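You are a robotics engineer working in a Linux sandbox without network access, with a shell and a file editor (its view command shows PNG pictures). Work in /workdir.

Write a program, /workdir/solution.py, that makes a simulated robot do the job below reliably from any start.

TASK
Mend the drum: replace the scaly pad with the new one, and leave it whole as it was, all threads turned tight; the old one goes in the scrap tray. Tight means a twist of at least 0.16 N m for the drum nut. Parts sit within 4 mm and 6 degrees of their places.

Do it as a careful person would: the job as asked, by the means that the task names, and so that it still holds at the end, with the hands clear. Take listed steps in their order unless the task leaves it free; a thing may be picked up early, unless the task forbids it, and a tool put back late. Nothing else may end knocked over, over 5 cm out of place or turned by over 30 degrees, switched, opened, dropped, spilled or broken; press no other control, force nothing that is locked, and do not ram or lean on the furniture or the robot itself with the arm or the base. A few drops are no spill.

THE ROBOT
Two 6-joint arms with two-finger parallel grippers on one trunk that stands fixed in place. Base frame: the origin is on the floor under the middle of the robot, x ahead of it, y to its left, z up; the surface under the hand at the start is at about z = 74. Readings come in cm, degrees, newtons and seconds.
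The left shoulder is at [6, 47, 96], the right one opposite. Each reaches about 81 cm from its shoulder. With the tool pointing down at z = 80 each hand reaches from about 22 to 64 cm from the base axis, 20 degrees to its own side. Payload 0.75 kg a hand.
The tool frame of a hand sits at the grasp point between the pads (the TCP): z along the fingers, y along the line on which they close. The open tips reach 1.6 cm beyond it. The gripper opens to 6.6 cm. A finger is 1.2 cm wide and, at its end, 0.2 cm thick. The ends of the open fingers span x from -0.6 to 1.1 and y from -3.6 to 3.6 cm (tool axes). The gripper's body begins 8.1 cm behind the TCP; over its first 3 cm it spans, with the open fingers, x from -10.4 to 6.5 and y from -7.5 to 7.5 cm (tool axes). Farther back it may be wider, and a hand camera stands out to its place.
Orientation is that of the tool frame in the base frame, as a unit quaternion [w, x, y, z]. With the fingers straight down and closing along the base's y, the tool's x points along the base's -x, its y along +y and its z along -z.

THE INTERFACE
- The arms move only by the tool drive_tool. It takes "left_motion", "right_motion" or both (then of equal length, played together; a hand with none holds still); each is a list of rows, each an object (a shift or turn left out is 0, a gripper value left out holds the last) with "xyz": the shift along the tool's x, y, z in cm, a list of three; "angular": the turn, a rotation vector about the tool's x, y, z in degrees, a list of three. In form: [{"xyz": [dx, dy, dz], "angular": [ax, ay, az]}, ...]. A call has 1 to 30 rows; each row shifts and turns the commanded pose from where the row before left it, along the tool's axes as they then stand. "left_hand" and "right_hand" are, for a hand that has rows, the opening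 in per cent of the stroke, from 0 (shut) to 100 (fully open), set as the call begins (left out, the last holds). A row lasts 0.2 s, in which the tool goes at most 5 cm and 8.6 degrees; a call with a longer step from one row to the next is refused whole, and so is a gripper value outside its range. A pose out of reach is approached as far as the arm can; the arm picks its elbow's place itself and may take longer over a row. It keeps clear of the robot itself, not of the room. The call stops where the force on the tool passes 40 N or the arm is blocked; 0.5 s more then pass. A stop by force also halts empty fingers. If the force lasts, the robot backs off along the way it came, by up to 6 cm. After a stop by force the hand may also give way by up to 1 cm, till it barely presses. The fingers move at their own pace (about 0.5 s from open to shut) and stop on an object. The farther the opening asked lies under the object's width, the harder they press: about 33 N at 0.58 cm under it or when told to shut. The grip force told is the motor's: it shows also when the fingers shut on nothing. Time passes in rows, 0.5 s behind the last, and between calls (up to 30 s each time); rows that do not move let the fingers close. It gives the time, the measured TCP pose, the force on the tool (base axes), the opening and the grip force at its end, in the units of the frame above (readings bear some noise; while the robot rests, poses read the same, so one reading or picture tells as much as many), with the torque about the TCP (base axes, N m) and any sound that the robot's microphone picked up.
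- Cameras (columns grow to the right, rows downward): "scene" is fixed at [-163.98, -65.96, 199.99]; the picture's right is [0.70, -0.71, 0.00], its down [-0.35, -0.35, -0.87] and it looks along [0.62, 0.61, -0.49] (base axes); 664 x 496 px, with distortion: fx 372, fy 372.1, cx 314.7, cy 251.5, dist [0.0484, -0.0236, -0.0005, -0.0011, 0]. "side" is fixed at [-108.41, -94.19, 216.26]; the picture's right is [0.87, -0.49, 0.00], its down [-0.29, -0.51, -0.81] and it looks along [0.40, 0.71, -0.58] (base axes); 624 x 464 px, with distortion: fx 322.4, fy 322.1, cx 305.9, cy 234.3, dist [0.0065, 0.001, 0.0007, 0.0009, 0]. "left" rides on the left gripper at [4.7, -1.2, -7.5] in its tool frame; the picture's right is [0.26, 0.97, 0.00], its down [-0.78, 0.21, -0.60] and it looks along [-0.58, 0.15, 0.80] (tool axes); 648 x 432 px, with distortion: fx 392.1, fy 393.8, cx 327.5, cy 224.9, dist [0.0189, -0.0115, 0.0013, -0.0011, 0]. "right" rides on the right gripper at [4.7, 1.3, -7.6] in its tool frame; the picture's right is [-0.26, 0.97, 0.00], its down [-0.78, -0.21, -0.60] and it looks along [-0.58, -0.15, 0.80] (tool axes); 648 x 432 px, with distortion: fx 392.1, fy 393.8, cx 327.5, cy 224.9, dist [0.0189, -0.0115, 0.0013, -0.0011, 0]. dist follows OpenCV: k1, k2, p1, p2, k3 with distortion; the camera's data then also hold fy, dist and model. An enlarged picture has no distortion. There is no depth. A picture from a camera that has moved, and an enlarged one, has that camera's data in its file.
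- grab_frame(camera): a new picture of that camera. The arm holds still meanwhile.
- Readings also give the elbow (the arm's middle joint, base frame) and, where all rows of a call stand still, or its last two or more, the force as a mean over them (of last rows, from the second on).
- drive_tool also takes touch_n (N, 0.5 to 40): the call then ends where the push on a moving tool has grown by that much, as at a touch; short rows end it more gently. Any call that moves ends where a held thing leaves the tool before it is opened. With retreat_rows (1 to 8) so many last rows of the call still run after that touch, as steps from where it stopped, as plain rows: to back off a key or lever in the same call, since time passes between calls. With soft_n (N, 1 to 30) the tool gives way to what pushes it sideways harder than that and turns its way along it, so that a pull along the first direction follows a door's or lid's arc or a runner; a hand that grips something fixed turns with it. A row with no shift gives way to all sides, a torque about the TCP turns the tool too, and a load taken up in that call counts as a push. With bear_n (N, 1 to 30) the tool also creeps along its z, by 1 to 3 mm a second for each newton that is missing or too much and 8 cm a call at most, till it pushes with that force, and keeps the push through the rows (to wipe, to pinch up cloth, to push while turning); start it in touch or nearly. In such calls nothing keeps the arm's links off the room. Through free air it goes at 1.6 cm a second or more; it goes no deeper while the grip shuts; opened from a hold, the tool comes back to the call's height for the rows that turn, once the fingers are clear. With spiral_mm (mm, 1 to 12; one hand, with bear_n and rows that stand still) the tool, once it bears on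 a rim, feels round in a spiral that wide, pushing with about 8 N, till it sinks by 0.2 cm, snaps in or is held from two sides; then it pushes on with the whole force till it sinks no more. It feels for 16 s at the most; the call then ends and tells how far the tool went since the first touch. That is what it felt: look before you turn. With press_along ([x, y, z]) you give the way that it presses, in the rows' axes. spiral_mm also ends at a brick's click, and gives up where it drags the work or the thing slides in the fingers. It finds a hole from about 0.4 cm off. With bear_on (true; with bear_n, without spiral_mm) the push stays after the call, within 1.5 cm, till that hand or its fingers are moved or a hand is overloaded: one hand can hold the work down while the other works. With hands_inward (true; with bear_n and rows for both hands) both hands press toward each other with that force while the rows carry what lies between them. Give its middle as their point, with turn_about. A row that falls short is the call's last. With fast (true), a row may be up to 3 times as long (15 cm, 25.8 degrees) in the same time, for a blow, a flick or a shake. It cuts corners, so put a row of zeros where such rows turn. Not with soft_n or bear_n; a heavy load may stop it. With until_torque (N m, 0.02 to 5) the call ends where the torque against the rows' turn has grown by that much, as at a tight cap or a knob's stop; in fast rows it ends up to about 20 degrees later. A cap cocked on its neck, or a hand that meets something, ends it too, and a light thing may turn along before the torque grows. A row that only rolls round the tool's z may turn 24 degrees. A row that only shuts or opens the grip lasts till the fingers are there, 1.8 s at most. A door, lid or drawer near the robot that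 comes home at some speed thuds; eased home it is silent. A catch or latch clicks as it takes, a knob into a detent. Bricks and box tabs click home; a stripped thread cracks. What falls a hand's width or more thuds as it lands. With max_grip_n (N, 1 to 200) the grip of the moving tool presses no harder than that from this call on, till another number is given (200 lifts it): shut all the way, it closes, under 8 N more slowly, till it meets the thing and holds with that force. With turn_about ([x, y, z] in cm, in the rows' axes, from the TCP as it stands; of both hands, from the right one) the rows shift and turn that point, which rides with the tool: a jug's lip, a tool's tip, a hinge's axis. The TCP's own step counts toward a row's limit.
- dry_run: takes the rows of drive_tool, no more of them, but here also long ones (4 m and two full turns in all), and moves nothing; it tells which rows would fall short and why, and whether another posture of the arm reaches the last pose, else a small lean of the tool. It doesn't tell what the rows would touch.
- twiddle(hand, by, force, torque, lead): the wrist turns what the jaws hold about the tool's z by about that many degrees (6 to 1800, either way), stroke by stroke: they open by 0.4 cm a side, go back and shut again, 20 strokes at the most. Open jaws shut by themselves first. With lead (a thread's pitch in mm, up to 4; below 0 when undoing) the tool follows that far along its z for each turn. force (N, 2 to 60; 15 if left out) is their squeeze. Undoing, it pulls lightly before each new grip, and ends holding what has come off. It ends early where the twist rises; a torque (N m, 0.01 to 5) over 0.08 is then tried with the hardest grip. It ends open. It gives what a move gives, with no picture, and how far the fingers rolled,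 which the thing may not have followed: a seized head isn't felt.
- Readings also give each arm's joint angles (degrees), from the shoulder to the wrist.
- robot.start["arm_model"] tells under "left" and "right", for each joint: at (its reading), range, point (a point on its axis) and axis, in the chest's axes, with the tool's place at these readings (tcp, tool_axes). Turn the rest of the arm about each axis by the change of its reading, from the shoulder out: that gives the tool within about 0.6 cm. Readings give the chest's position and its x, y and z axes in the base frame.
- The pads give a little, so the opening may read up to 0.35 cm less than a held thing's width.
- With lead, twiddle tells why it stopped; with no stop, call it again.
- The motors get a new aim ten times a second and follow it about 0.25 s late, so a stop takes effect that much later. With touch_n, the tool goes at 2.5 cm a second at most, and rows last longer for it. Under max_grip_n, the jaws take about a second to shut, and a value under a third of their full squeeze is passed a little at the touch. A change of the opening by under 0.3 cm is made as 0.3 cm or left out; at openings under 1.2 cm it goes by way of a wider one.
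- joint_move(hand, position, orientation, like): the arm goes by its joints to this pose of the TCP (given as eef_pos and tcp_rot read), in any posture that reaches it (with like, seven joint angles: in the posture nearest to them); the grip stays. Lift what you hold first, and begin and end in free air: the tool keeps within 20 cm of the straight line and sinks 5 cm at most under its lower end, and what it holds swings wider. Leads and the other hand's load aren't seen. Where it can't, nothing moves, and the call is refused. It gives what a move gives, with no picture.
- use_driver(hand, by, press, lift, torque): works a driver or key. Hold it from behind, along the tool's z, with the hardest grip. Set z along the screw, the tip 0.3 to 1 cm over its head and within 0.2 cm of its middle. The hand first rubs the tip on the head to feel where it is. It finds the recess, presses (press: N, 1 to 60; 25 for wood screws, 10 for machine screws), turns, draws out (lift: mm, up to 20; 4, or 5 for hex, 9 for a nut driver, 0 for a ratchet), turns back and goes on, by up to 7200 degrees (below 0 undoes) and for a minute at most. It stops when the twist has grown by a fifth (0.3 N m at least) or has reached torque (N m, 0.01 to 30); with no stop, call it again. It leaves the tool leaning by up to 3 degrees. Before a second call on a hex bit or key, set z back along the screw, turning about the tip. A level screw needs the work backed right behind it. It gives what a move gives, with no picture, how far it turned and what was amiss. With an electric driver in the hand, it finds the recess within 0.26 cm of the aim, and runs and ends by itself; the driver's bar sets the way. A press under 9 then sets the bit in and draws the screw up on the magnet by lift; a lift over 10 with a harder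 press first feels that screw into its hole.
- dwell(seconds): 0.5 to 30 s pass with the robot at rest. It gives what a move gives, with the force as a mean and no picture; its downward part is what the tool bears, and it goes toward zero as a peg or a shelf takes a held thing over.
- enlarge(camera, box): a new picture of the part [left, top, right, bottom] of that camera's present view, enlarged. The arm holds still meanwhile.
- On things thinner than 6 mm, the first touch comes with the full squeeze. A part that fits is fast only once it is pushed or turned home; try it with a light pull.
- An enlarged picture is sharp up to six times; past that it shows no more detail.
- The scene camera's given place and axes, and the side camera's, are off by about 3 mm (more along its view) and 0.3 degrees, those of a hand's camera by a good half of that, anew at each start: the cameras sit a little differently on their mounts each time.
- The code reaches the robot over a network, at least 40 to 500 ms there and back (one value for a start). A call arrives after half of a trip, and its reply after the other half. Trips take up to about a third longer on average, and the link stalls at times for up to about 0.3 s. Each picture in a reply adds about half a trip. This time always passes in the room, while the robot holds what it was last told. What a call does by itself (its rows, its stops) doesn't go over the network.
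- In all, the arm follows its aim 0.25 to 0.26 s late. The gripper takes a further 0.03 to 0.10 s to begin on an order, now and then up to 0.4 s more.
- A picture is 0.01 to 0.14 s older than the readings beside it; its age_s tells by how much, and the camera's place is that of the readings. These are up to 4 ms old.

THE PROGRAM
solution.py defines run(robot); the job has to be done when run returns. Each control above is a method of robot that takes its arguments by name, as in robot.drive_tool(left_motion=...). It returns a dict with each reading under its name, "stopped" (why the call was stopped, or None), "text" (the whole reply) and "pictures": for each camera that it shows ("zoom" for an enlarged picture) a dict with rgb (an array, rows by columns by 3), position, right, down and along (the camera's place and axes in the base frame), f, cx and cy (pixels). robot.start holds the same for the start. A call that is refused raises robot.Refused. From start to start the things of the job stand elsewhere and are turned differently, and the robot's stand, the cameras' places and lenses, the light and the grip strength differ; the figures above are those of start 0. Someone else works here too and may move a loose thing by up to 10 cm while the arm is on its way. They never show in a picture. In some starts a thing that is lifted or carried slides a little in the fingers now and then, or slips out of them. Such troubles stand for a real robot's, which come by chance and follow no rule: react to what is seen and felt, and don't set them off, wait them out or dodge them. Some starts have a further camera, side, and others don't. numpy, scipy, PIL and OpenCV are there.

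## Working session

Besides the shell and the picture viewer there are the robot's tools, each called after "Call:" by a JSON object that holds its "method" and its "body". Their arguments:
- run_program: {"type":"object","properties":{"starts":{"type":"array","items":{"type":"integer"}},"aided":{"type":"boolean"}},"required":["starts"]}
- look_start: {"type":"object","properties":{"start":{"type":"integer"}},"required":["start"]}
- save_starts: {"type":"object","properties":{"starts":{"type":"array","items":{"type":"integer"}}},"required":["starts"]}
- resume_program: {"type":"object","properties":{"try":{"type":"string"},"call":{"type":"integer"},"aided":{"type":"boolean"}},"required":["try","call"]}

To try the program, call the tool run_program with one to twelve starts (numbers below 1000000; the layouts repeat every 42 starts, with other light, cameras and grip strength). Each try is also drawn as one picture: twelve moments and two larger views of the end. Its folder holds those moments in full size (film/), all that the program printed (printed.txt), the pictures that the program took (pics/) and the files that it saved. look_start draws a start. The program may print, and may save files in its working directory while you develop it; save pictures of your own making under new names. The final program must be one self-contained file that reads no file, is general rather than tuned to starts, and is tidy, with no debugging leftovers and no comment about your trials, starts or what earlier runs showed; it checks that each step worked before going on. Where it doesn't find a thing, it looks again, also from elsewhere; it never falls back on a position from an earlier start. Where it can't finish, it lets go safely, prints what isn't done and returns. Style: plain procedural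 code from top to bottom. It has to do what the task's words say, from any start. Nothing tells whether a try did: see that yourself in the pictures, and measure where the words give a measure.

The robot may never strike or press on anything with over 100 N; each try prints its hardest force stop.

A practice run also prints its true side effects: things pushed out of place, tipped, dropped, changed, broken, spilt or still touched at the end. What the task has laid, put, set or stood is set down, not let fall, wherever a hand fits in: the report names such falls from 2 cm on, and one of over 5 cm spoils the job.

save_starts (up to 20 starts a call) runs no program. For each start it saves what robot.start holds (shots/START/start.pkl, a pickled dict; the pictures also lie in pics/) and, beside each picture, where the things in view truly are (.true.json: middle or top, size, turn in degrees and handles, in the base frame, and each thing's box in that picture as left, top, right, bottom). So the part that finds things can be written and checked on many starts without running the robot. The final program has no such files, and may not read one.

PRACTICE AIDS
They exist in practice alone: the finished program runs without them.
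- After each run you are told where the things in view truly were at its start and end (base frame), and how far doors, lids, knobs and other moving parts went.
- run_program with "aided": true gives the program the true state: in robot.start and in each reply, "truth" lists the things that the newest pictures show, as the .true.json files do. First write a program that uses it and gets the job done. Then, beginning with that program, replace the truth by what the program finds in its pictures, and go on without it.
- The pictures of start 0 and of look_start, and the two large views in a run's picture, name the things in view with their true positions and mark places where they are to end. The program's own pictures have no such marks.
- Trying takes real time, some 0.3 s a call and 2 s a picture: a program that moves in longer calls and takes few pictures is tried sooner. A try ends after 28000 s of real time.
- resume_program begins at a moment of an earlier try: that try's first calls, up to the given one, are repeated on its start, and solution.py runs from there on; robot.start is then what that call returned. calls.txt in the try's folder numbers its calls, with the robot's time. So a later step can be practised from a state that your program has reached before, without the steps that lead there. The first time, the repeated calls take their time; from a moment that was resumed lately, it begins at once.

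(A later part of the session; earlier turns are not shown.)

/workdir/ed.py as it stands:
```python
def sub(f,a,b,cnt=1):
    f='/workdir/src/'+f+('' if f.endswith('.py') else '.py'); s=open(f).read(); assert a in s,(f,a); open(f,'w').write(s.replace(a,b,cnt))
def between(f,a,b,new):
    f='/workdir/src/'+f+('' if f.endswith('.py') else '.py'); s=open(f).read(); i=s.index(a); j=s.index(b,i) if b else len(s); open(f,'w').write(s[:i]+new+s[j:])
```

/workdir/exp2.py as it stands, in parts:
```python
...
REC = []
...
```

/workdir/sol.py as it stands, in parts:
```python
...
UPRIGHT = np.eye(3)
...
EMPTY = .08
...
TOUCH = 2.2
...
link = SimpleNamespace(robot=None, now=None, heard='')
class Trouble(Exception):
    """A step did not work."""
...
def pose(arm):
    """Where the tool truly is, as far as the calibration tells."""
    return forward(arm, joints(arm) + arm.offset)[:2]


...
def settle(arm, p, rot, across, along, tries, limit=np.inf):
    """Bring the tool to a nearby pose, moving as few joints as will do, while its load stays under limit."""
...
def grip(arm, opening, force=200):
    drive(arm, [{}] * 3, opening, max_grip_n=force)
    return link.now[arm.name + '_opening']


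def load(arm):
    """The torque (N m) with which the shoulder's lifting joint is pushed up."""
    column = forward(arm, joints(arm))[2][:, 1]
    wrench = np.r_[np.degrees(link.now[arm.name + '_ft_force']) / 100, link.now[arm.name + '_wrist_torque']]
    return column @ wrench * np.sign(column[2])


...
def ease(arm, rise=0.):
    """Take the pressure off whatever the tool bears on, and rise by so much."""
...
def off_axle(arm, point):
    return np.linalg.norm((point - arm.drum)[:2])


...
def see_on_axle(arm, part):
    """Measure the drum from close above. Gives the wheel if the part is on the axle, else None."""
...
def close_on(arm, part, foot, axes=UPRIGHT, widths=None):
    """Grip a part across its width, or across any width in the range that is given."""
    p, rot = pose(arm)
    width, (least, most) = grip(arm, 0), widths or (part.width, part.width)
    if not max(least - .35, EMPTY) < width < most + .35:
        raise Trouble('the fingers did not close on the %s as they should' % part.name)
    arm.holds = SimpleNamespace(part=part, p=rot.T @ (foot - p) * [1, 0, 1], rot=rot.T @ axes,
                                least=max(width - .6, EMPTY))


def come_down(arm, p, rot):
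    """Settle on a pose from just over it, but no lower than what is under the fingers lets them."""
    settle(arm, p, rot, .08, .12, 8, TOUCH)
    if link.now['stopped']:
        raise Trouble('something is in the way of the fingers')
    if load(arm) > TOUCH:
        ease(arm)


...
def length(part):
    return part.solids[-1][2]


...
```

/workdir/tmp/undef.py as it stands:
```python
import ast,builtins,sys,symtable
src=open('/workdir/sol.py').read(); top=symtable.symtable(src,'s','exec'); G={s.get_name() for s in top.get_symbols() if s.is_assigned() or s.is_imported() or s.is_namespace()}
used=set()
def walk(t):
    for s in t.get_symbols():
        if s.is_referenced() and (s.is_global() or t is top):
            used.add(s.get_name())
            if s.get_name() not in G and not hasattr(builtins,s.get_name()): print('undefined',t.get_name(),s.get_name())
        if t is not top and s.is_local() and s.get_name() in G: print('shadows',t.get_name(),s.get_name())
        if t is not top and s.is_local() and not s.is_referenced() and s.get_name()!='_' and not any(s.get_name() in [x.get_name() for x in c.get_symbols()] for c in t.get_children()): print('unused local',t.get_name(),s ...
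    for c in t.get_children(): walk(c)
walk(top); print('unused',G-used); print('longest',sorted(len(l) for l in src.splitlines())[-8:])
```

```bash
cd /workdir; cat src/g_fallen.py src/h_fasten.py src/i_pads.py src/j_job.py
```

```text
# ---------------------------------------------------------------- parts that have fallen

def length(part):
    return part.solids[-1][2]


def blobs(view, part, centre, radius):
    """Places on the level plane through centre where something of the part's size and colour stands out."""
    size = part.face[0]
    places, colours, free = plan(view, centre, radius + 3 * size, size / 5)
    inner = cv2.GaussianBlur(colours, (0, 0), 3)
    contrast = np.log((inner + 4) / (cv2.medianBlur(np.uint8(colours), 27) + 4.))
    contrast = contrast.min(2) if part is BUSH else np.linalg.norm(contrast - contrast.mean(2, keepdims=True), axis=2)
    score = contrast * np.exp(-.5 * ((tint(inner) - part.tint) ** 2).sum(2) / .3 ** 2)
    score *= free & (np.linalg.norm(places - centre, axis=2) < radius)
    peaks = (score == cv2.dilate(score, np.ones((11, 11)))) & (score > max(.03, .4 * score.max()))
    return places[peaks][np.argsort(-score[peaks])[:3]]


def candidates(view, part, centre, radius):
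    """Where a part's middle may be: at the best round face, or at one of the blobs."""
    half = part.face[1] / 2 * UP
    return np.vstack([spot(view, part, centre - half, radius)[:1] + half, blobs(view, part, centre, radius)])


def end_for_end(views, fits):
    """Whether fits of the bush are the wrong way round. It is a cap, and its dark hole belongs at its foot."""
    holes, facings = [0], []
    for view, found in zip(views, fits):
        ray = view.eye - found.p
        facings.append(found.rot[:, 2] @ ray / np.linalg.norm(ray))
        size = 2 * int(.4 * view.focal[0] / np.linalg.norm(ray)) + 1
        shade = 2 * np.log(cv2.GaussianBlur(view.image.mean(2), (0, 0), 1.5) + 4)
        dips = cv2.morphologyEx(shade, cv2.MORPH_BLACKHAT, cv2.getStructuringElement(cv2.MORPH_ELLIPSE, (size, size)))
        end = project(view, found.p + length(BUSH) * found.rot[:, 2] * (facings[-1] > 0))
        holes.append((abs(facings[-1]) > .2) * sample(dips, end + size / 12 * ROUND_ABOUT[None, :, :2]).max())
    return (max(holes) > .5) == (max(facings, key=abs) > 0)


def fit_ways(view, part, middle):
    """For each way in which a part can stand or lie, its best fit near middle."""
    ways = [UPRIGHT] + [UPTURNED] * (part is NUT)
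    ways += [turn(yaw * UP) @ turn([0, 90, 0]) for yaw in range(0, 360 if part is NUT else 180, 30)]
    nearer = at_height(view.eye - middle, 0) / np.linalg.norm((view.eye - middle)[:2])
    starts = [place + shift * nearer for place in candidates(view, part, middle, 2.5)[:3] for shift in (0, .5, 1)]
    return [best_of(fit([view], part, start - length(part) / 2 * rot[:, 2], rot, FALLEN, (20, 14, 9, 6, 4, 3, 2))
                    for start in starts) for rot in ways if starts]


def centre_of(part, found):
    return found.p + length(part) / 2 * found.rot[:, 2]


def likeness(view, part, found):
    """The share of a fitted outline that lies on edges, less how far the colour within it is off the part's."""
    within = .75 * (found.p + rims(part) @ found.rot.T) + .25 * centre_of(part, found)
    return found.support - np.median(np.linalg.norm(tint(sample(view.image, project(view, within)[None])) - part.tint, axis=2))


def triangulate(views, centres, lowest):
    """The place, not under the height lowest, at which several views put a thing, or None if they disagree.
    Each view tells the direction better than the distance."""
    rays = [(centre - view.eye) / np.linalg.norm(centre - view.eye) for centre, view in zip(centres, views)]
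    weights = [np.eye(3) - .9 * np.outer(ray, ray) for ray in rays]
    place = np.linalg.solve(sum(weights), sum(weight @ centre for weight, centre in zip(weights, centres)))
    if all(np.linalg.norm(weight @ (centre - place)) < .7 for weight, centre in zip(weights, centres)):
        return place + max(lowest - place[2], 0) * sum(rays) / sum(rays)[2]


def examine(arm, part, middle):
    """Look at a place enlarged, from several sides. Gives the part's foot and axes, or None if it isn't there."""
    views, rows = [], []
    for swing in (0, -35, 35, -70, 70):
        view = zoom(arm, view_from(arm, middle, 0, 41, swing), middle, 6)
        row = fit_ways(view, part, middle)
        if row and likeness(view, part, best_of(row)) > part.likeness:
            views.append(view)
            rows.append(row)
            middle = centre_of(part, best_of(row))
        if len(views) == 3 or swing == 35 and not views:
            break
    if len(views) < 2:
        return None
    fits = max(zip(*rows), key=lambda fits: sum(found.merit for found in fits))
    found, floor = best_of(fits), TABLE if off_board(arm, middle) > -.8 else BOARD
    height = length(part) / 2 if abs(found.rot[2, 2]) > .7 else part.face[0]
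    middle = triangulate(views, [centre_of(part, each) for each in fits], floor + height)
    if middle is None:
        return None
    if part is BUSH and end_for_end(views, fits):
        found.rot = found.rot @ UPTURNED
    found.p = middle - length(part) / 2 * found.rot[:, 2]
    return found


def hunt(arm, part):
    """Search ever farther round the place where a part was last, and first on top of what stands near it."""
    if part is WHEEL:
        return search(arm, part, at_height(part.place, TABLE), UNKNOWN)
    tops = [thing.place + (thing.face[1] + .7) * UP for thing in (WHEEL, PAD, OLD_PAD) if off_axle(arm, thing.place) > 2]
    tops.append(on_axle(arm, WHEEL.seat + WHEEL.face[1] + .7))
    areas = [(top, 7.5, 0) for top in tops if np.linalg.norm((top - part.place)[:2]) < 20 and top[2] > TABLE + 5]
    shifts = ROUND_ABOUT[np.r_[0, 0, 0:5, 8:12, 6:8, 12:14]]
    areas += [(at_height(part.place + 11 * shift, BOARD + .2), 16, (0, 55, -55)[number % 3])
              for number, shift in enumerate(shifts)]
    tried = []
    for gaze, radius, swing in areas:
        if not in_reach(arm, gaze, 5):
            continue
        for middle in candidates(view_from(arm, gaze, -10, 40, swing), part, gaze, radius):
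            if in_reach(arm, middle, 1) and all(np.linalg.norm(middle - other) > 1 for other in tried):
                tried.append(middle)
                found = examine(arm, part, middle)
                if found:
                    return found
    raise Astray('the %s was not found' % part.name)


def grasps(arm, part, point, axis):
    """Ways to take a part that has this axis, those first that tip it farthest toward upright: the
    hand's heading, and its pitch at taking and at leaving."""
    if abs(axis[2]) < .5:
        top = np.degrees(np.arctan2(axis[1], axis[0]))
        raising, lowering, tips = [top], [top + 180], (70, 55)
        others = [top + 90, top - 90], [top + swing for swing in range(0, 360, 15) if swing % 90]
    else:
        swings = sorted(range(-165, 181, 15), key=lambda swing: abs(abs(swing) - 85))
        raising = lowering = [bearing(arm, point) + swing for swing in swings]
        others, tips = [], [88] if axis[2] < 0 else []
    if part is WHEEL and tips:
        return [(yaw, first, last) for first, last in ((-42, 72), (50, -60)) for yaw in raising]
    ways = []
    for tip in tips:
        ways += [(yaw, 46 - tip, 46) for yaw in raising] + [(yaw, tip - 42, -42) for yaw in lowering]
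    for yaws in (raising + lowering, *others):
        ways += [(yaw, pitch, pitch) for pitch in (0, 25, -20, 40, -35) for yaw in yaws]
    return ways


def taking(part, found, rot):
    """Where a tool with these axes pinches a part as it lies: an upturned wheel by the ring on its underside."""
    axis = found.rot[:, 2]
    if part is WHEEL and axis[2] < 0:
        return found.p + 3.83 * np.cross(axis, np.cross(rot[:, 1], axis)) - rot @ PINCH
    return found.p + axis * (part.pinch if axis[2] > .5 else length(part) / 2 - .15 * (axis[2] < -.5)) - rot @ PINCH


def leaving(part, found, rot):
    """Where a tool with these axes holds the part just over its free place, and where it goes after letting go.
    An upturned wheel is tipped past its edge, and rolls over to the side when it is let go."""
    p = part.home + (1.5 + (part.pinch if found.rot[2, 2] > .5 else part.face[0])) * UP - rot @ PINCH
    if part is WHEEL and found.rot[2, 2] < 0:
        p = p + 7 * rot[:, 1]
        return [(p, rot), (p - 10 * at_height(rot[:, 2], 0) - 1.5 * UP, rot)]
    return [(p, rot), (p + 2.5 * UP, rot)]


def rescue_route(arm, part, found):
    """The hand's poses down to a part, and down to its free place and away."""
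    def room(way):
        return min(.5, finger_room(arm, part, taking(part, found, pointing(*way[:2])), pointing(*way[:2])))

    start = pose(arm)
    above = part.home + 11 * UP, pointing(bearing(arm, part.home), 0)
    for yaw, first, last in sorted(grasps(arm, part, found.p, found.rot[:, 2]), key=room, reverse=True):
        take = pointing(yaw, first)
        p, back = taking(part, found, take), -take[:, 2]
        to_part = [start, (at_height(p + 7 * back, start[0][2]), take), (p + 7 * back, take), (p + 2.5 * back, take), (p, take)]
        if min(min(clearance(arm, part, *step) - 1, finger_room(arm, part, *step) + .3) for step in to_part) < 0:
            continue
        for side in (90, -90, 50, -50):
            leave = pointing(bearing(arm, part.home) + side, last)
            to_home = [above, (above[0], leave)] + leaving(part, found, leave)
            if min(clearance(arm, part, *step) for step in to_home[2:]) > 1 and can_go(arm, to_part + to_part[::-1] + to_home):
                return to_part, to_home
    raise Astray('the %s lies where it cannot be gripped' % part.name)


def rescue(arm, part, found):
    """Bring a part that lies askew or in a tight spot to a free place, and tip it toward upright on the way."""
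    choose_places(arm, [part], 8)
    nearest = min(np.linalg.norm((found.p - other)[:2]) for other in (arm.drum, PAD.place, OLD_PAD.place))
    crowded = nearest < 20 or found.p[0] < STAND[0] + 8
    above = at_height(found.p, PIN_TOP + 4 if crowded else TABLE + 13)
    for pitch in sorted(range(-40, 61, 5), key=abs):
        rot = pointing(bearing(arm, found.p), pitch)
        if 27 < stretch(arm, above, rot) < 56:
            break
    by_ring = part is WHEEL and found.rot[2, 2] < 0
    go_over(arm, above, rot, opening=2.3 if by_ring else part.width + 2)
    to_part, to_home = rescue_route(arm, part, found)
    for p, rot in to_part[1:-1]:
        reach(arm, p, rot, 1.5)
    view = look(arm)
    found = refit(blurred(view), part, found.p, found.rot, ON_TABLE, .5 * ROUND_ABOUT[1:14])
    if found:
        found = refit(view, part, found.p, found.rot, ON_TABLE, []) or found
        come_down(arm, taking(part, found, rot), rot)
        askew = (.3, .3) if by_ring else (min(length(part), part.width), np.hypot(length(part), part.width))
        close_on(arm, part, found.p, UPRIGHT, askew if found.rot[2, 2] < .5 else None)
    for p, rot in to_part[2::-1]:
        reach(arm, p, rot, 1.5)
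    if found:
        go_over(arm, *to_home[0])
        for p, rot in to_home[1:3]:
            reach(arm, p, rot, 1.5)
        dive(arm, 3.)
        ease(arm)
        open_on(arm, 2)
        for p, rot in to_home[3:] + to_home[1::-1]:
            reach(arm, p, rot, 1.5)


# ---------------------------------------------------------------- bush and nut

def hold_down(arm):
    """Press on the wheel with the shut fingers, from the side."""
    yaw = bearing(arm, arm.drum) + 25 * arm.side
    p, rot = arm.drum + 3.5 * UP - 4.9 * heading(yaw), pointing(yaw, 69)
    go_over(arm, p - 9 * heading(yaw) + 3 * UP, rot, opening=0)
    reach(arm, p, rot, 1.5)
    settle(arm, p, rot, .25, .4, 3)
    if dive(arm, 2., 2 * TOUCH):
        raise Trouble('the second hand missed the wheel')


def withdraw(arm):
    ease(arm, .5)
    p, rot = pose(arm)
    reach(arm, p - 10 * rot[:, 2], rot)
    rest(arm)


def pull_bush(arm):
    """Pull the bush off its pin while the other hand keeps the drum in its nest."""
    foot = on_axle(arm, BUSH.seat)
    try:
        hold_down(arm.mate)
        hover(arm, BUSH, foot, working(arm, foot))
        pinch(arm, BUSH, foot, UPRIGHT, working(arm, foot))
        link.heard = ''
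        for _ in range(14):
            heave(arm, .5)
            if 'pop' in link.heard or held_foot(arm)[2] > foot[2] + 1:
                break
        lift_off(arm)
    finally:
        withdraw(arm.mate)


def press_home(arm):
    """Push the bush down till it snaps in."""
    for _ in range(20):
        if 'snap' in link.heard:
            return
        if load(arm) > 6 * TOUCH:
            break
        heave(arm, -.4)
    raise Trouble('the bush does not snap in')


def roll(arm, angle, lead=0., per_row=24, **options):
    """Turn the hand clockwise about its own axis, and follow a thread of that lead."""
    count = int(abs(angle) / per_row) + 1
    return drive(arm, [{'xyz': [0, 0, lead * angle / 360 / count], 'angular': [0, 0, angle / count]}] * count, **options)


def wound(arm):
    """How far the wrist is turned clockwise."""
    return -arm.side * joints(arm)[5]


def torque(arm):
    """The torque (N m) against a clockwise turn."""
    return -pose(arm)[1][:, 2] @ link.now[arm.name + '_wrist_torque']


def nut_rise(arm):
    """How far the nut stands above its seat, seen at a slant."""
    for swing in (0, 20, -20):
        view = view_from(arm, on_axle(arm, NUT.seat + 1), 15, 17, swing)
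        wheel = locate(view, WHEEL, arm.drum, 2, ON_DRUM, stack([], [COLLAR, NUT]))
        if wheel:
            seat = wheel.p + (NUT.seat - WHEEL.seat) * wheel.rot[:, 2]
            fits = [fit([view], NUT, seat + up * UP, wheel.rot, ON_AXLE, (5, 3, 2)) for up in np.arange(0, 1, .2)]
            nut = best_of(fits)
            if nut.support > FAIR and has_colour(view, NUT, nut.p):
                return nut.p[2] - seat[2]
    raise Trouble('the nut is not seen on the axle')


def over_nut(arm, up):
    reach(arm, on_axle(arm, NUT.seat + up + 3.6), working(arm, arm.drum), 1.5, opening=NUT.width + 1.6)
    reach(arm, on_axle(arm, NUT.seat + up + 2.), pointing(bearing(arm, arm.drum), 0), 1.)


def grip_nut(arm, up, angle):
    """Grip the nut from straight above, with the wrist wound to the given angle."""
    roll(arm, angle - wound(arm))
    rot = pose(arm)[1]
    rot = turn(np.degrees(np.cross(rot[:, 2], -UP))) @ rot
    settle(arm, on_axle(arm, NUT.seat + up + 1.7), rot, .12, .2, 6)
    close_on(arm, NUT, on_axle(arm, NUT.seat + up))


def leave_nut(arm):
    roll(arm, -wound(arm))
    reach(arm, on_axle(arm, PIN_TOP + 3), working(arm, arm.drum), 1.5)


def unscrew(arm):
    """Turn the nut till it rests on the end of the thread."""
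    up = nut_rise(arm)
    for _ in range(3):
        over_nut(arm, up)
        for _ in range(max(2, int(np.ceil((NUT_RUN - up) / THREAD * 360 / 300 + 1.8)))):
            grip_nut(arm, up, 150)
            roll(arm, -300, THREAD)
            open_on(arm, 1.6)
            up = min(up + THREAD * 300 / 360, NUT_RUN)
        leave_nut(arm)
        up = nut_rise(arm)
        if up > NUT_RUN - .2:
            return
< truncated lines 327-416 >
... = fit([mask], hull, rough.p, rough.rot, (4, 4, 2, 5, 5, 5), (20, 14, 8))
        poses.append((rough.p, rough.rot))
    return poses


def fit_slanted(view, mask, foot, rot):
    """Fit a pad with its top toward the camera. Ends that are seen edge-on match any line, and don't count."""
    if rot[:, 2] @ (view.eye - foot - 6 * rot[:, 2]) < 0:
        foot, rot = foot + 12 * rot[:, 2], rot @ UPTURNED
    found = fit([view], PAD, foot, rot, COCKED, (12, 9, 6, 4, 3, 2, 2))
    ray = view.eye - found.p - 12 * found.rot[:, 2]
    found.overlap = overlap(mask, found) * (abs(found.rot[:, 2] @ ray) > .08 * np.linalg.norm(ray))
    found.merit = found.support + found.overlap
    return found


def locate_pad(view, pad):
    """Find a pad where it is expected, else at whatever place and slant. None if it isn't seen."""
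    mask = stencil(view, pad)
    fits = [fit([view], pad, pad.place + shift, pad.axes, ON_DRUM, (12, 9, 6, 4, 3, 2)) for shift in ROUND_ABOUT[:12]]
    best = best_of(fits)
    if best.support > GOOD and best.seen > .8 and overlap(mask, best) > .3:
        return best
    if np.count_nonzero(mask.image[..., 0] > 128) < 3000:
        return None
    fits = [fit_slanted(view, mask, *start) for start in [(best.p, best.rot)] + guess_poses(view, mask)]
    for shift, tip in np.random.default_rng(0).normal(size=(90, 2, 3)):
        fits.sort(key=lambda found: -found.merit)
        near = fits[int(tip[2] ** 2)]
        rot = turn(7 * tip) @ near.rot
        fits.append(fit_slanted(view, mask, near.p + 12 * (near.rot - rot)[:, 2] + .8 * shift, rot))
    best = best_of(fits)
    return best if best.support > .62 and best.overlap > .5 and best.seen > .6 else None


def find_pad(arm, pad):
    """Search ever farther round the place where a pad was last, from changing sides."""
    middle = pad.place + 6 * pad.axes[:, 2]
    for number, shift in enumerate(ROUND_ABOUT[[0, 0, 0, 3, 4, 1, 2, 8, 9, 10, 11, 12, 13]]):
        gaze = at_height(middle + 10 * shift, min(middle[2] + 6 * pad.axes[2, 2], CAGE_TOP + 3))
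        if in_reach(arm, gaze, 5):
            found = locate_pad(view_from(arm, gaze, 0, 36, (0, 40, -40)[number % 3]), pad)
            if found:
                return found
    raise Trouble('the %s was not found' % pad.name)


def see_pad(arm, pad):
    """Measure a pad's place and axes, till it is found where it was expected."""
    for _ in range(5):
        found = find_pad(arm, pad)
        axes = found.rot
        if axes[2, 2] < 0:
            found.p, axes = found.p + 12 * axes[:, 2], axes @ UPTURNED
        axes = UPRIGHT if axes[2, 2] > .997 else axes
        moved = np.linalg.norm(found.p + 6 * axes[:, 2] - pad.place - 6 * pad.axes[:, 2])
        same_slant = abs(axes[:, 2] @ pad.axes[:, 2]) > .98
        pad.place, pad.axes, pad.missed = found.p, axes, pad.missed and moved < 1
        if moved < 2 and same_slant:
            return
    raise Trouble('the %s could not be measured' % pad.name)


# ---------------------------------------------------------------- moving the pads

def wall_grip(yaw, pitch, side):
    """From an upright pad's foot to the tool that pinches its wall on one side, and the tool's axes."""
    rot = pointing(yaw, pitch)
    wall = 5.15 * heading(yaw + 90 * side)
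    return at_height(wall - rot @ [.05, 0, .6], 10.45 + heading(abs(pitch)) @ [1.6, .9, 0]), rot


def usual_grip(arm):
    """The grip with which a pad gets on and off the cage, given as other_grip() gives one."""
    yaw = bearing(arm, arm.drum)
    for _ in range(3):
        yaw = bearing(arm, arm.drum + 5.15 * heading(yaw + 90 * arm.side))
    for pitch in range(30, 61, 3):
        offset, rot = wall_grip(yaw, pitch, arm.side)
        if stretch(arm, at_height(arm.drum, PAD_CARRY) + offset, rot) < 58.3:
            break
    return (offset, rot), rot, (offset, rot)


def other_grip(arm, pad):
    """A grip for a pad that is askew or astray, the tool's axes once the pad is upright, and the same grip
    turned for standing it at its home. The pad's place and axes are then those with the gripped end as its top."""
    ends = [(pad.place, pad.axes), (pad.place + 12 * pad.axes[:, 2], pad.axes @ UPTURNED)]
    ways = [(foot, axes, yaw, pitch, side) for foot, axes in ends if axes[2, 2] > -.35
            for yaw in range(0, 360, 20) for pitch in (30, 45, 58, 0, -25, -42) for side in (1, -1)]
    ways.sort(key=lambda way: (way[1] @ pointing(*way[2:4]))[2, 2])
    for foot, axes, yaw, pitch, side in ways:
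        offset, rot = wall_grip(yaw, pitch, side)
        p, take, top = foot + axes @ offset, axes @ rot, PAD_CARRY + offset[2]
        before, after = p + 3 * axes[:, 2], at_height(p, top) if off_axle(arm, foot) < 6 else p + 7 * UP
        to_pad = [(before + 7 * UP, take), (before, take), (p, take), (after, take)]
        if take[2, 2] > -.4 or min(p[2] - 2, *(p + BODY @ take.T)[:, 2]) < BOARD + 4 or not can_go(arm, to_pad):
            continue
        for swing in (0, 45, -45, 90, -90):
            level, leave = wall_grip(bearing(arm, pad.home) + swing, pitch, side)
            for upright in (leave, pointing(bearing(arm, p), pitch)):
                route = to_pad + [(at_height(p, top), upright), (at_height(pad.home + level, top), leave),
                                  (pad.home + level, leave)]
                room = min(min(clearance(arm, pad, *step), finger_room(arm, pad, *step)) for step in route)
                if room > .8 and can_go(arm, route):
                    pad.place, pad.axes = foot, axes
                    return (offset, rot), upright, (level, leave)
    raise Trouble('the %s lies where it cannot be gripped' % pad.name)


def pinch_pad(arm, pad, usual):
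    """Take a pad that has just been measured by its wall. False if it wasn't there to be taken."""
    (offset, rot), upright, level = usual_grip(arm) if usual else other_grip(arm, pad)
    p, rot, axis = pad.place + pad.axes @ offset, pad.axes @ rot, pad.axes[:, 2]
    if usual:
        go_over(arm, p + 3 * axis, rot, opening=3.3)
    else:
        reach(arm, p + 3 * axis + 7 * UP, rot)
        reach(arm, p + 3 * axis, rot, opening=4.5)
    settle(arm, p + 2.6 * axis, rot, .2, .5, 3)
    if off_axle(arm, pad.place) > 6 and not pad.missed:
        pad.missed = fit([blurred(look(arm))], pad, pad.place, pad.axes, ON_TABLE, (6, 4, 3, 2)).support < .7
        if pad.missed:
            return False
    reach(arm, p + .3 * axis, rot, 1.)
    settle(arm, p, rot, .1, .15, 6)
    p, rot = pose(arm)
    width = grip(arm, 0, pad.squeeze if off_axle(arm, pad.place) < 6 else 9 if usual else 25)
    arm.holds = SimpleNamespace(part=pad, p=rot.T @ (pad.place - p), rot=rot.T @ pad.axes, least=.5,
                                upright=upright, level=level)
    if not 1 < width < 2.3:
        leave_pad(arm)
    return arm.holds is not None


def leave_pad(arm):
    ease(arm)
    (p, rot), pad = pose(arm), arm.holds.part
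    pad.place, pad.axes, arm.holds = held_foot(arm), rot @ arm.holds.rot, None
    grip(arm, 3.3)
    reach(arm, p + 4 * pad.axes[:, 2] - 1.5 * rot[:, 2], rot, 1.)
    reach(arm, at_height(p + 4 * pad.axes[:, 2] - 4 * rot[:, 2], max(p[2] + 8, PIN_TOP + 4)), rot)


def raise_pad(arm):
    """Lift the held pad straight up, off the cage if it is on it, then set it upright, higher than the axle."""
    (p, rot), foot = pose(arm), held_foot(arm)
    top, clear = at_height(p, PAD_CARRY + arm.holds.level[0][2]), p + 7 * UP
    if off_axle(arm, foot) < 6:
        sag = PAD.face[0] * np.linalg.norm((rot @ arm.holds.rot)[:2, 2])
        if not slide(arm, at_height(p, min(p[2] + max(3, CAGE_TOP + .7 + sag - foot[2]), top[2])), rot):
            leave_pad(arm)
            raise Trouble('a pad is stuck on the cage')
        clear = top
    reach(arm, clear, rot, 1.)
    reach(arm, top, arm.holds.upright, 1.5)


def stand_pad(arm):
    """Carry the raised pad to its home and stand it there."""
    pad, (offset, rot) = arm.holds.part, arm.holds.level
    reach(arm, at_height(pad.home, PAD_CARRY) + offset, rot, 2.)
    reach(arm, pad.home + offset + 4.5 * UP, rot, 2.)
    settle(arm, pad.home + offset + 1.2 * UP, rot, .3, .4, 4)
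    pad.fallen = dive(arm, 2.5)
    leave_pad(arm)


def slip_on(arm):
    """Carry the raised pad to the cage and let it down to its seat. The firm grip that keeps it from swinging
    also squashes its bore, so that grip is relaxed once the cage's rim steadies the pad."""
    offset, rot = arm.holds.level
    reach(arm, on_axle(arm, PAD_CARRY) + offset, rot, 2.)
    reach(arm, on_axle(arm, CAGE_TOP + 1.7) + offset, rot, 1.5)
    settle(arm, on_axle(arm, CAGE_TOP + .7) + offset, rot, .1, .3, 8)
    dive(arm, 2.)
    ease(arm)
    grip(arm, 1.6, 3)
    if slide(arm, on_axle(arm, PAD.seat + .4) + offset, rot):
        dive(arm, 1.5, 1.5 * TOUCH)
    if held_foot(arm)[2] > PAD.seat + 2:
        raise Trouble('the new pad catches on the cage')
    PAD.fallen = False
    leave_pad(arm)


def stands_at(pad, place, leeway):
    return pad.axes is UPRIGHT and np.linalg.norm(pad.place - place) < leeway and abs(pad.place[2] - place[2]) < 1.5


def scrap_pad(arm):
    """Stand the old pad in the scrap tray."""
    for _ in range(6):
        see_pad(arm, OLD_PAD)
        find_tray(arm)
        if stands_at(OLD_PAD, OLD_PAD.home, 4.5) and not OLD_PAD.fallen:
            return
        usual = stands_at(OLD_PAD, on_axle(arm, PAD.seat), 2) or stands_at(OLD_PAD, OLD_PAD.home, 6)
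        if pinch_pad(arm, OLD_PAD, usual):
            raise_pad(arm)
            stand_pad(arm)
    raise Trouble('the scaly pad does not get into the tray')


def fit_pad(arm):
    """Put the new pad on the cage. If it is found askew or astray, stand it down first for a fresh grip."""
    for _ in range(8):
        see_pad(arm, PAD)
        if stands_at(PAD, on_axle(arm, PAD.seat), .9) and not PAD.fallen:
            return
        ready = stands_at(PAD, PAD.home, 12) and off_axle(arm, PAD.place) > 12.5
        if pinch_pad(arm, PAD, ready or stands_at(PAD, on_axle(arm, PAD.seat), 2)):
            raise_pad(arm)
            if ready:
                slip_on(arm)
            else:
                stand_pad(arm)
    raise Trouble('the new pad does not go onto the cage')


# ---------------------------------------------------------------- the job

def fetch(arm, part):
    """Get a part into the hand, from the axle or from wherever else it is."""
    wheel = off_axle(arm, part.place) < 4 and see_on_axle(arm, part)
    if not wheel:
        pick_up(arm, part)
        return
    part.fallen = False
    if part is BUSH:
        pull_bush(arm)
        return
    if part is NUT:
        unscrew(arm)
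    foot = on_axle(arm, part.seat + NUT_RUN * (part is NUT))
    hover(arm, part, foot, working(arm, foot))
    pinch(arm, part, foot, wheel.rot, working(arm, foot))
    lift_off(arm)


def park(arm, part):
    """Take a part off the drum and stand it on the table. One that has fallen where it can't be got at
    is left there till the pads have been moved."""
    choose_places(arm, ORDER[:ORDER.index(part) + 1])
    try:
        fetch(arm, part)
        set_down(arm)
    except Astray as trouble:
        if not part.fallen:
            raise
        print('Left for later:', trouble)


def put_back(arm, part):
    """Put a part back on the drum."""
    fetch(arm, part)
    link.heard = ''
    put_on(arm, part.seat + NUT_RUN * (part is NUT))
    if part is BUSH:
        press_home(arm)
    let_go(arm)
    if not see_on_axle(arm, part):
        part.fallen = True
        raise Trouble('the %s is not on its seat' % part.name)


def free_hand(arm):
    """Put down what the hand still holds, and rise clear."""
    if arm.holds and arm.holds.part in ORDER:
        foot = held_foot(arm)
        if off_axle(arm, foot) < 1 and foot[2] < PIN_TOP - arm.holds.part.mouth - .5:
            let_go(arm)
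        else:
            go_up(arm, 3)
            set_down(arm)
    elif arm.holds and off_axle(arm, held_foot(arm)) < 3 and held_foot(arm)[2] < PAD.seat + 2:
        leave_pad(arm)
    elif arm.holds:
        raise_pad(arm)
        stand_pad(arm)
    if link.now[arm.name + '_opening'] > .3:
        grip(arm, link.now[arm.name + '_opening'] + 1)
    p, rot = pose(arm)
    travel(arm, at_height(p, max(p[2], CARRY)), rot, 2.)


def recover(arm):
    for _ in range(2):
        try:
            return free_hand(arm)
        except Trouble as trouble:
            print('Mishap:', trouble)


def persist(step, arm, *parts):
    """Do a step. Where it goes wrong, free the hand and begin it anew from what is then seen."""
    for tries_left in range(7, -1, -1):
        try:
            return step(arm, *parts)
        except Trouble as trouble:
            print('Mishap:', trouble)
            recover(arm)
            if not tries_left:
                raise


def survey(arm):
    """Calibrate an arm on the drum. The left one also finds the new pad, the right one the tray."""
    calibrate([arm, arm.mate], arm)
    if arm.name == 'left':
        PAD.place = PAD.home = search(arm, PAD, at_height(arm.drum + [0, 25, 0], BOARD), ON_TABLE).p
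    else:
        find_tray(arm)
    rest(arm)


def prepare(left, right):
    """Get both arms ready. Gives the one that is nearer to the drum."""
    for arm in (left, right):
        persist(find_fingers, arm)
    for arm in (left, right):
        persist(rest, arm)
    for arm in (left, right):
        persist(survey, arm)
    worker = min((left, right), key=lambda arm: np.linalg.norm(arm.drum - arm.shoulder))
    for part in ORDER + [OLD_PAD]:
        part.place = on_axle(worker, part.seat)
    return worker


def job_list(left, right, worker):
    """The job in its order: words for each step, the function that does it, the arm, and the part."""
    job = [('take off the ' + part.name, park, worker, part) for part in ORDER[::-1]]
    job += [('put the scaly pad into the tray', scrap_pad, right), ('fit the new pad', fit_pad, left)]
    for part in ORDER:
        job.append(('put back the ' + part.name, put_back, worker, part))
        if part is NUT:
            job.append(('tighten the drum nut', tighten, worker))
    return job


def run(robot):
    link.robot, link.now = robot, robot.start
    left, right = new_arm('left', robot.start), new_arm('right', robot.start)
    left.mate, right.mate = right, left
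    for part in ORDER + [PAD, OLD_PAD]:
        part.fallen, part.missed, part.home, part.axes = False, False, None, UPRIGHT
    job = job_list(left, right, None)
    try:
        job = job_list(left, right, prepare(left, right))
        while job:
            _, step, arm, *parts = job[0]
            persist(step, arm, *parts)
            job.pop(0)
            if not job or job[0][2] is not arm:
                persist(rest, arm)
    except Trouble as trouble:
        print('Stopped, as %s.' % trouble)
        for arm in (left, right):
            recover(arm)
    print('Not done: ' + '; '.join(words for words, *_ in job) if job else 'The drum is mended.')
```

```bash
cd /workdir; cat > tmp/setan.py <<'E'
import pickle, numpy as np, glob
res=[];REC=[]
for f in glob.glob('runs/073_start*/res.pkl'):
    a,b=pickle.load(open(f,'rb')); res+=a; REC+=b
print(len(res))
for mode in range(3):
    H=[h for m,h in res if m==mode]
    n=np.array([len(h)-1 for h in H]); last=np.array([h[-1] for h in H])
    ok=(np.hypot(last[:,0],last[:,1])<.08)&(abs(last[:,2])<.12)&(np.linalg.norm(last[:,3:],axis=1)<1.3)
    low=np.array([max(x[2] for x in h) for h in H])
    print(mode,len(H),'ok',ok.mean().round(2),'tries',n.mean().round(2),'|z|>.24',(abs(last[:,2])>.24).sum(),'xy>.15',(np.hypot(last[:,0],last[:,1])>.15).sum(),'lowest',np.sort(low)[-5:].round(2))
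    for h in H:
        l=h[-1]
        if not(np.hypot(*l[:2])<.08 and abs(l[2])<.12): print('   ',[ (round(np.hypot(*x[:2]),2),round(x[2],2)) for x in h])
E
python3 tmp/setan.py | sed 's/np.float64//g'
```

```text
270
0 90 ok 0.99 tries 3.17 |z|>.24 0 xy>.15 1 lowest [0.23 0.23 0.26 0.32 0.47]
    [((0.19), (-1.29)), ((0.2), (-0.16)), ((0.16), (-0.11)), ((0.23), (0.19)), ((0.22), (-0.34)), ((0.14), (0.26)), ((0.16), (-0.13)), ((0.11), (-0.13)), ((0.19), (0.14))]
1 90 ok 0.97 tries 2.94 |z|>.24 1 xy>.15 0 lowest [0.26 0.28 0.32 0.33 0.43]
    [((0.09), (-1.48)), ((0.13), (-0.38)), ((0.05), (0.17)), ((0.15), (0.16)), ((0.05), (-0.3)), ((0.04), (-0.31)), ((0.04), (-0.21)), ((0.08), (0.33)), ((0.06), (0.24))]
    [((0.1), (-1.35)), ((0.07), (-0.29)), ((0.01), (0.18)), ((0.09), (0.19)), ((0.11), (0.16)), ((0.12), (-0.12)), ((0.12), (-0.18)), ((0.03), (0.19)), ((0.15), (0.04))]
    [((0.18), (-1.56)), ((0.06), (-0.41)), ((0.13), (-0.17)), ((0.07), (0.19)), ((0.14), (0.2)), ((0.03), (-0.17)), ((0.18), (-0.19)), ((0.08), (0.15)), ((0.09), (0.15))]
2 90 ok 0.96 tries 3.4 |z|>.24 1 xy>.15 0 lowest [0.32 0.34 0.34 0.44 0.53]
    [((0.13), (-1.77)), ((0.11), (-0.1)), ((0.07), (0.19)), ((0.06), (-0.22)), ((0.13), (-0.04)), ((0.1), (0.23)), ((0.04), (-0.22)), ((0.13), (-0.04)), ((0.1), (-0.04))]
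    [((0.19), (-1.38)), ((0.24), (-0.1)), ((0.17), (-0.13)), ((0.13), (0.0)), ((0.16), (0.07)), ((0.11), (-0.07)), ((0.17), (-0.13)), ((0.13), (-0.11)), ((0.08), (0.29))]
    [((0.04), (-1.45)), ((0.03), (-0.25)), ((0.03), (0.32)), ((0.08), (-0.09)), ((0.15), (-0.11)), ((0.09), (0.15)), ((0.08), (0.09)), ((0.13), (-0.18)), ((0.13), (-0.01))]
    [((0.29), (-1.45)), ((0.23), (-0.2)), ((0.22), (0.12)), ((0.09), (-0.0)), ((0.14), (-0.04)), ((0.16), (-0.02)), ((0.1), (-0.06)), ((0.08), (-0.06)), ((0.08), (-0.0))]
```

```bash
cd /workdir; cat > tmp/e74.py <<'E'
from ed import *
sub('f_parts', '''    width, (least, most) = grip(arm, 0), widths or (part.width, part.width)
    if not max(least - .35, EMPTY) < width < most + .35:
''', '''    width, (least, most) = grip(arm, 0), widths or (part.width - .35, 1.07 * part.width)
    if not least < width < most:
''')
sub('f_parts', '''    settle(arm, p, rot, .08, .12, 8, TOUCH)
    if link.now['stopped']:
        raise Trouble('something is in the way of the fingers')
    if load(arm) > TOUCH:
        ease(arm)
''', '''    for across, along in ((.08, .12), (.14, .17), (.18, .22)):
        settle(arm, p, rot, across, along, 8, TOUCH)
        if link.now['stopped']:
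            raise Trouble('something is in the way of the fingers')
        if load(arm) > TOUCH:
            return ease(arm)
    if np.linalg.norm(pose(arm)[0] - p) > .3:
        raise Trouble('the fingers do not come to rest at their place')
''')
sub('g_fallen', '''        askew = (.3, .3) if by_ring else (min(length(part), part.width), np.hypot(length(part), part.width))
        close_on(arm, part, found.p, UPRIGHT, askew if found.rot[2, 2] < .5 else None)
''', '''        askew = min(length(part), part.width) - .35, np.hypot(length(part), part.width) + .35
        close_on(arm, part, found.p, UPRIGHT, (EMPTY, .65) if by_ring else askew if found.rot[2, 2] < .5 else None)
''')
sub('j_job', '''    wheel = off_axle(arm, part.place) < 4 and see_on_axle(arm, part)
''', '''    wheel = (part.fallen or off_axle(arm, part.place) < 4) and see_on_axle(arm, part)
''')
E
python3 - <<'E'
exec(open('tmp/e74.py').read())
E
./mk.sh; python3 tmp/undef.py | grep undefined; awk 'length>130' sol.py; cat dev_tail.py; sed -n '/^def unscrew/,$p' src/h_fasten.py; sed -n 1,60p src/i_pads.py
```

```text
# ======== development wrapper ========
import pickle, time, functools, os
np.set_printoptions(precision=2, suppress=True, linewidth=200)
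class Log:
    def __init__(s, robot):
        s.robot = robot; s.n = 0; s.start = robot.start; s.Refused = robot.Refused; s.truth = {}
        s.f = open('log.pkl', 'wb'); s.put(0, 'start', {}, robot.start)
    def put(s, n, name, k, r):
        d = dict(r)
        if 'pictures' in d:
            d['pictures'] = {c: dict(p, rgb=cv2.imencode('.png', p['rgb'])[1]) for c, p in d['pictures'].items()}
        if name in ('grab_frame', 'enlarge') and hasattr(link, 'arms'):
            d['arms'] = {a.name: dict(offset=a.offset, eye=getattr(a, 'eye', None), drum=a.drum, holds=a.holds and dict(vars(a.holds), part=a.holds.part.name)) for a in link.arms}
        d['where'] = list(STACK)
        pickle.dump((n, name, k, d), s.f); s.f.flush()
        for t in r.get('truth') or []: s.truth[t['name']] = t
    def __getattr__(s, name):
        f = getattr(s.robot, name)
        def g(**k):
            s.n += 1
            r = f(**k); s.put(s.n, name, k, r)
            ex = [l for l in r['text'].split('\n') if l.startswith(('heard', 'stopped')) or 'out of reach' in l]
            if ex: note('!!', [e[:170] for e in ex])
            return r
        return g
STACK = []
NOTES = open('notes.txt', 'w')
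def short(x):
    if isinstance(x, SimpleNamespace):
        if hasattr(x, 'support'): return '<%s t%s seen %.2f sup %.2f>' % (x.p, np.round(np.degrees(x.rot[:2, 2]), 1), x.seen, x.support)
        return getattr(x, 'name', '_')
    if isinstance(x, (list, tuple)): return '[' + ','.join(short(y) for y in x) + ']'
    if isinstance(x, np.ndarray) and x.size > 6: return 'M'
    if isinstance(x, (float, np.floating)): return '%.2f' % x
    return str(x)
def note(*a):
    NOTES.write('%4d %6.1f %s%s\n' % (link.robot.n, link.now['clock'], ' ' * len(STACK), ' '.join(x if isinstance(x, str) else short(x) if not isinstance(x, list) else str(x) for x in a))); NOTES.flush()
def trace(name, enter=False, after=None):
    f = globals()[name]
    @functools.wraps(f)
    def g(*a, **k):
        if enter: note('>', name, short(a))
        STACK.append(name); n0 = link.robot.n
        try: r = f(*a, **k)
        except Trouble as e:
            STACK.pop(); note('x', name, repr(e)); raise
        STACK.pop(); note(name, '' if enter else short(a), '->', short(r), '(%d)' % (link.robot.n - n0), after(r, *a) if after else '')
        return r
    globals()[name] = g
def tru(name):
    t = link.robot.truth.get(name)
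    return '%s %s t%s' % (name, t['centre'], t['tilt']) if t else ''
def miss(r, arm, p, rot, *a):
    P, R = pose(arm); return 'miss %s %s' % (P - p, np.round(turn_vector(R @ rot.T), 1))
for n in TRACE_ENTER:
    if n in globals(): trace(n, True)
trace('locate', after=lambda r, v, part, *a: tru(part.name)); trace('refit', after=lambda r, v, part, *a: tru(getattr(part, 'name', '')))
trace('roll', after=lambda r, arm, *a: 'j5 %.0f twist %.2f load %.1f %s' % (wound(arm), torque(arm), load(arm), pose(arm)[0])); trace('see_held', after=lambda r, arm, *a: '%s %s' % (arm.holds.p, np.round(np.degrees(arm.holds.rot[:2, 2]), 1)))
trace('locate_pad', after=lambda r, v, part, *a: tru(part.name)); trace('settle', after=miss); trace('travel', after=miss); trace('grip', after=lambda r, arm, *a: link.now[arm.name + '_grip_force'])
trace('dive', after=lambda r, arm, *a: '%s load %.1f' % (pose(arm)[0], load(arm))); trace('ease', after=lambda r, arm, *a: '%s load %.1f' % (pose(arm)[0], load(arm)))
trace('fit_offsets', after=lambda r, arms: ' '.join('%s %s' % (a.offset, a.drum) for a in arms) + ' maxres %.1f' % abs(r[6 * len(arms):]).max())
_run = globals().get('run'); _new_arm = new_arm
def new_arm(*a):
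    arm = _new_arm(*a); link.arms = [x for x in getattr(link, 'arms', []) if x.name != arm.name] + [arm]; return arm
def run(robot):
    log = Log(robot); link.robot = log; link.now = robot.start; t = time.process_time()
    try: (globals().get('experiment') or _run)(log)
    finally: print('calls', log.n, 'clock', link.now['clock'], 'cpu %.0f' % (time.process_time() - t))
def unscrew(arm):
    """Turn the nut till it rests on the end of the thread."""
    up = nut_rise(arm)
    for _ in range(3):
        over_nut(arm, up)
        for _ in range(max(2, int(np.ceil((NUT_RUN - up) / THREAD * 360 / 300 + 1.8)))):
            grip_nut(arm, up, 150)
            roll(arm, -300, THREAD)
            open_on(arm, 1.6)
            up = min(up + THREAD * 300 / 360, NUT_RUN)
        leave_nut(arm)
        up = nut_rise(arm)
        if up > NUT_RUN - .2:
            return
    raise Trouble('the nut does not come up the thread')


def turn_tight(arm, idle):
    """Turn the gripped nut on in small steps while it resists. True once it has taken the twist asked for."""
    firm = 0
    for step in range(12):
        extra = torque(arm) - idle
        firm += extra > TIGHT
        if firm == 3 or firm == 2 and extra > TIGHT + .08 or extra > 2 * TIGHT:
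            return True
        if extra < .04 and step > 2 or wound(arm) > 160:
            break
        roll(arm, 3.5, THREAD)
    return firm > 1


def run_down(arm, up):
    """Turn the nut down its thread, stroke by stroke. True once it is tight."""
    free_torques = [.07] * 3
    for _ in range(12):
        grip_nut(arm, up, -150)
        tight = False
        for _ in range(20):
            fast, before, idle = up > 2.5 * THREAD, wound(arm), np.median(free_torques)
            done = roll(arm, min(120 - before, 100 if fast else 15), THREAD, 24 if fast else 15, until_torque=.2)
            up -= THREAD * (wound(arm) - before) / 360
            if done and torque(arm) < idle + .07:
                free_torques.append(torque(arm))
            else:
                tight = turn_tight(arm, idle)
            if tight or wound(arm) > 112:
                break
        open_on(arm, 1.6)
        if tight:
            return True
    return False


def tighten(arm):
    if not see_on_axle(arm, NUT):
        raise Trouble('the nut is not on the axle')
    up = nut_rise(arm)
    over_nut(arm, up)
    tight = run_down(arm, up)
    leave_nut(arm)
    if not tight:
        raise Trouble('the nut does not get tight')
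    if nut_rise(arm) > .3:
        raise Trouble('the nut jams above its seat')


# ---------------------------------------------------------------- finding the pads

def stencil(view, pad):
    """The view with nothing left in it but what has the pad's colour and, for the scaly pad, its mottling."""
    alike = np.linalg.norm(tint(cv2.medianBlur(np.uint8(view.image), 9).astype(np.float32)) - pad.tint, axis=2) < .21
    if pad is OLD_PAD:
        shade = np.log(view.image.mean(2) + 4)
        flecks = cv2.GaussianBlur(shade, (0, 0), 1.5) - cv2.GaussianBlur(shade, (0, 0), 3)
        alike &= cv2.blur(np.float32(np.abs(flecks) > .0055), (13, 13)) > .42
    solid = cv2.morphologyEx(cv2.medianBlur(np.uint8(255 * alike), 11), cv2.MORPH_CLOSE, np.ones((9, 9)))
    solid = cv2.morphologyEx(solid, cv2.MORPH_OPEN, cv2.getStructuringElement(cv2.MORPH_ELLIPSE, (19, 19)))
    return SimpleNamespace(**dict(vars(view), image=np.dstack([cv2.GaussianBlur(np.float32(solid), (0, 0), 2)] * 3), grain=4))


def overlap(mask, found):
    """The share of a fitted pad's outside that lies on the stencil, less the share of a band round it that does."""
    ends = np.vstack([circle(0, 0, PAD.face[0], z, 32)[0] for z in (0, 12)])
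    inside, hollow = np.zeros((2,) + mask.covered.shape, np.uint8)
    for image, points in ((inside, ends), (hollow, circle(0, 0, PAD.bore, 12, 32)[0])):
        pixels = np.clip(project(mask, found.p + points @ found.rot.T), -5000, 5000)
        cv2.fillConvexPoly(image, cv2.convexHull(pixels.astype(np.int32)), 1)
    on, free = mask.image[..., 0] / 255, mask.covered == 0
    wall, band = free & (inside > hollow), free & (cv2.dilate(inside, np.ones((31, 31))) > inside)
    return (on * wall).sum() / max(wall.sum(), 1) - (on * band).sum() / max(band.sum(), 1)


def guess_poses(view, mask):
    """Feet and axes of pads, at all slants, that are drawn onto the largest patch of the stencil."""
    filled = cv2.GaussianBlur(mask.image[..., 0] * (view.covered == 0), (0, 0), 40)
    ray = view.axes @ np.r_[(cv2.minMaxLoc(filled)[3] - view.centre) / view.focal, 1]
    slants = [(BOARD + 7, yaw, tilt) for tilt, step in ((0, 360), (25, 60), (55, 40), (85, 30)) for yaw in range(0, 360, step)]
    slants += [(CAGE_TOP + 4, yaw, tilt) for _, yaw, tilt in slants[:7]]
    hull, poses = SimpleNamespace(solids=PAD.solids, rings=[]), []
    for z, yaw, tilt in slants:
        rot = turn(tilt * heading(yaw))
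        middle = view.eye + ray * (z - view.eye[2]) / ray[2]
        rough = fit([mask], hull, middle - 6 * rot[:, 2], rot, (4, 4, .1, .3, .3, .3), (50, 36, 24))
        rough = fit([mask], hull, rough.p, rough.rot, (4, 4, 2, 5, 5, 5), (20, 14, 8))
        poses.append((rough.p, rough.rot))
    return poses


def fit_slanted(view, mask, foot, rot):
    """Fit a pad with its top toward the camera. Ends that are seen edge-on match any line, and don't count."""
    if rot[:, 2] @ (view.eye - foot - 6 * rot[:, 2]) < 0:
        foot, rot = foot + 12 * rot[:, 2], rot @ UPTURNED
    found = fit([view], PAD, foot, rot, COCKED, (12, 9, 6, 4, 3, 2, 2))
    ray = view.eye - found.p - 12 * found.rot[:, 2]
    found.overlap = overlap(mask, found) * (abs(found.rot[:, 2] @ ray) > .08 * np.linalg.norm(ray))
    found.merit = found.support + found.overlap
    return found


def locate_pad(view, pad):
    """Find a pad where it is expected, else at whatever place and slant. None if it isn't seen."""
    mask = stencil(view, pad)
    fits = [fit([view], pad, pad.place + shift, pad.axes, ON_DRUM, (12, 9, 6, 4, 3, 2)) for shift in ROUND_ABOUT[:12]]
    best = best_of(fits)
```

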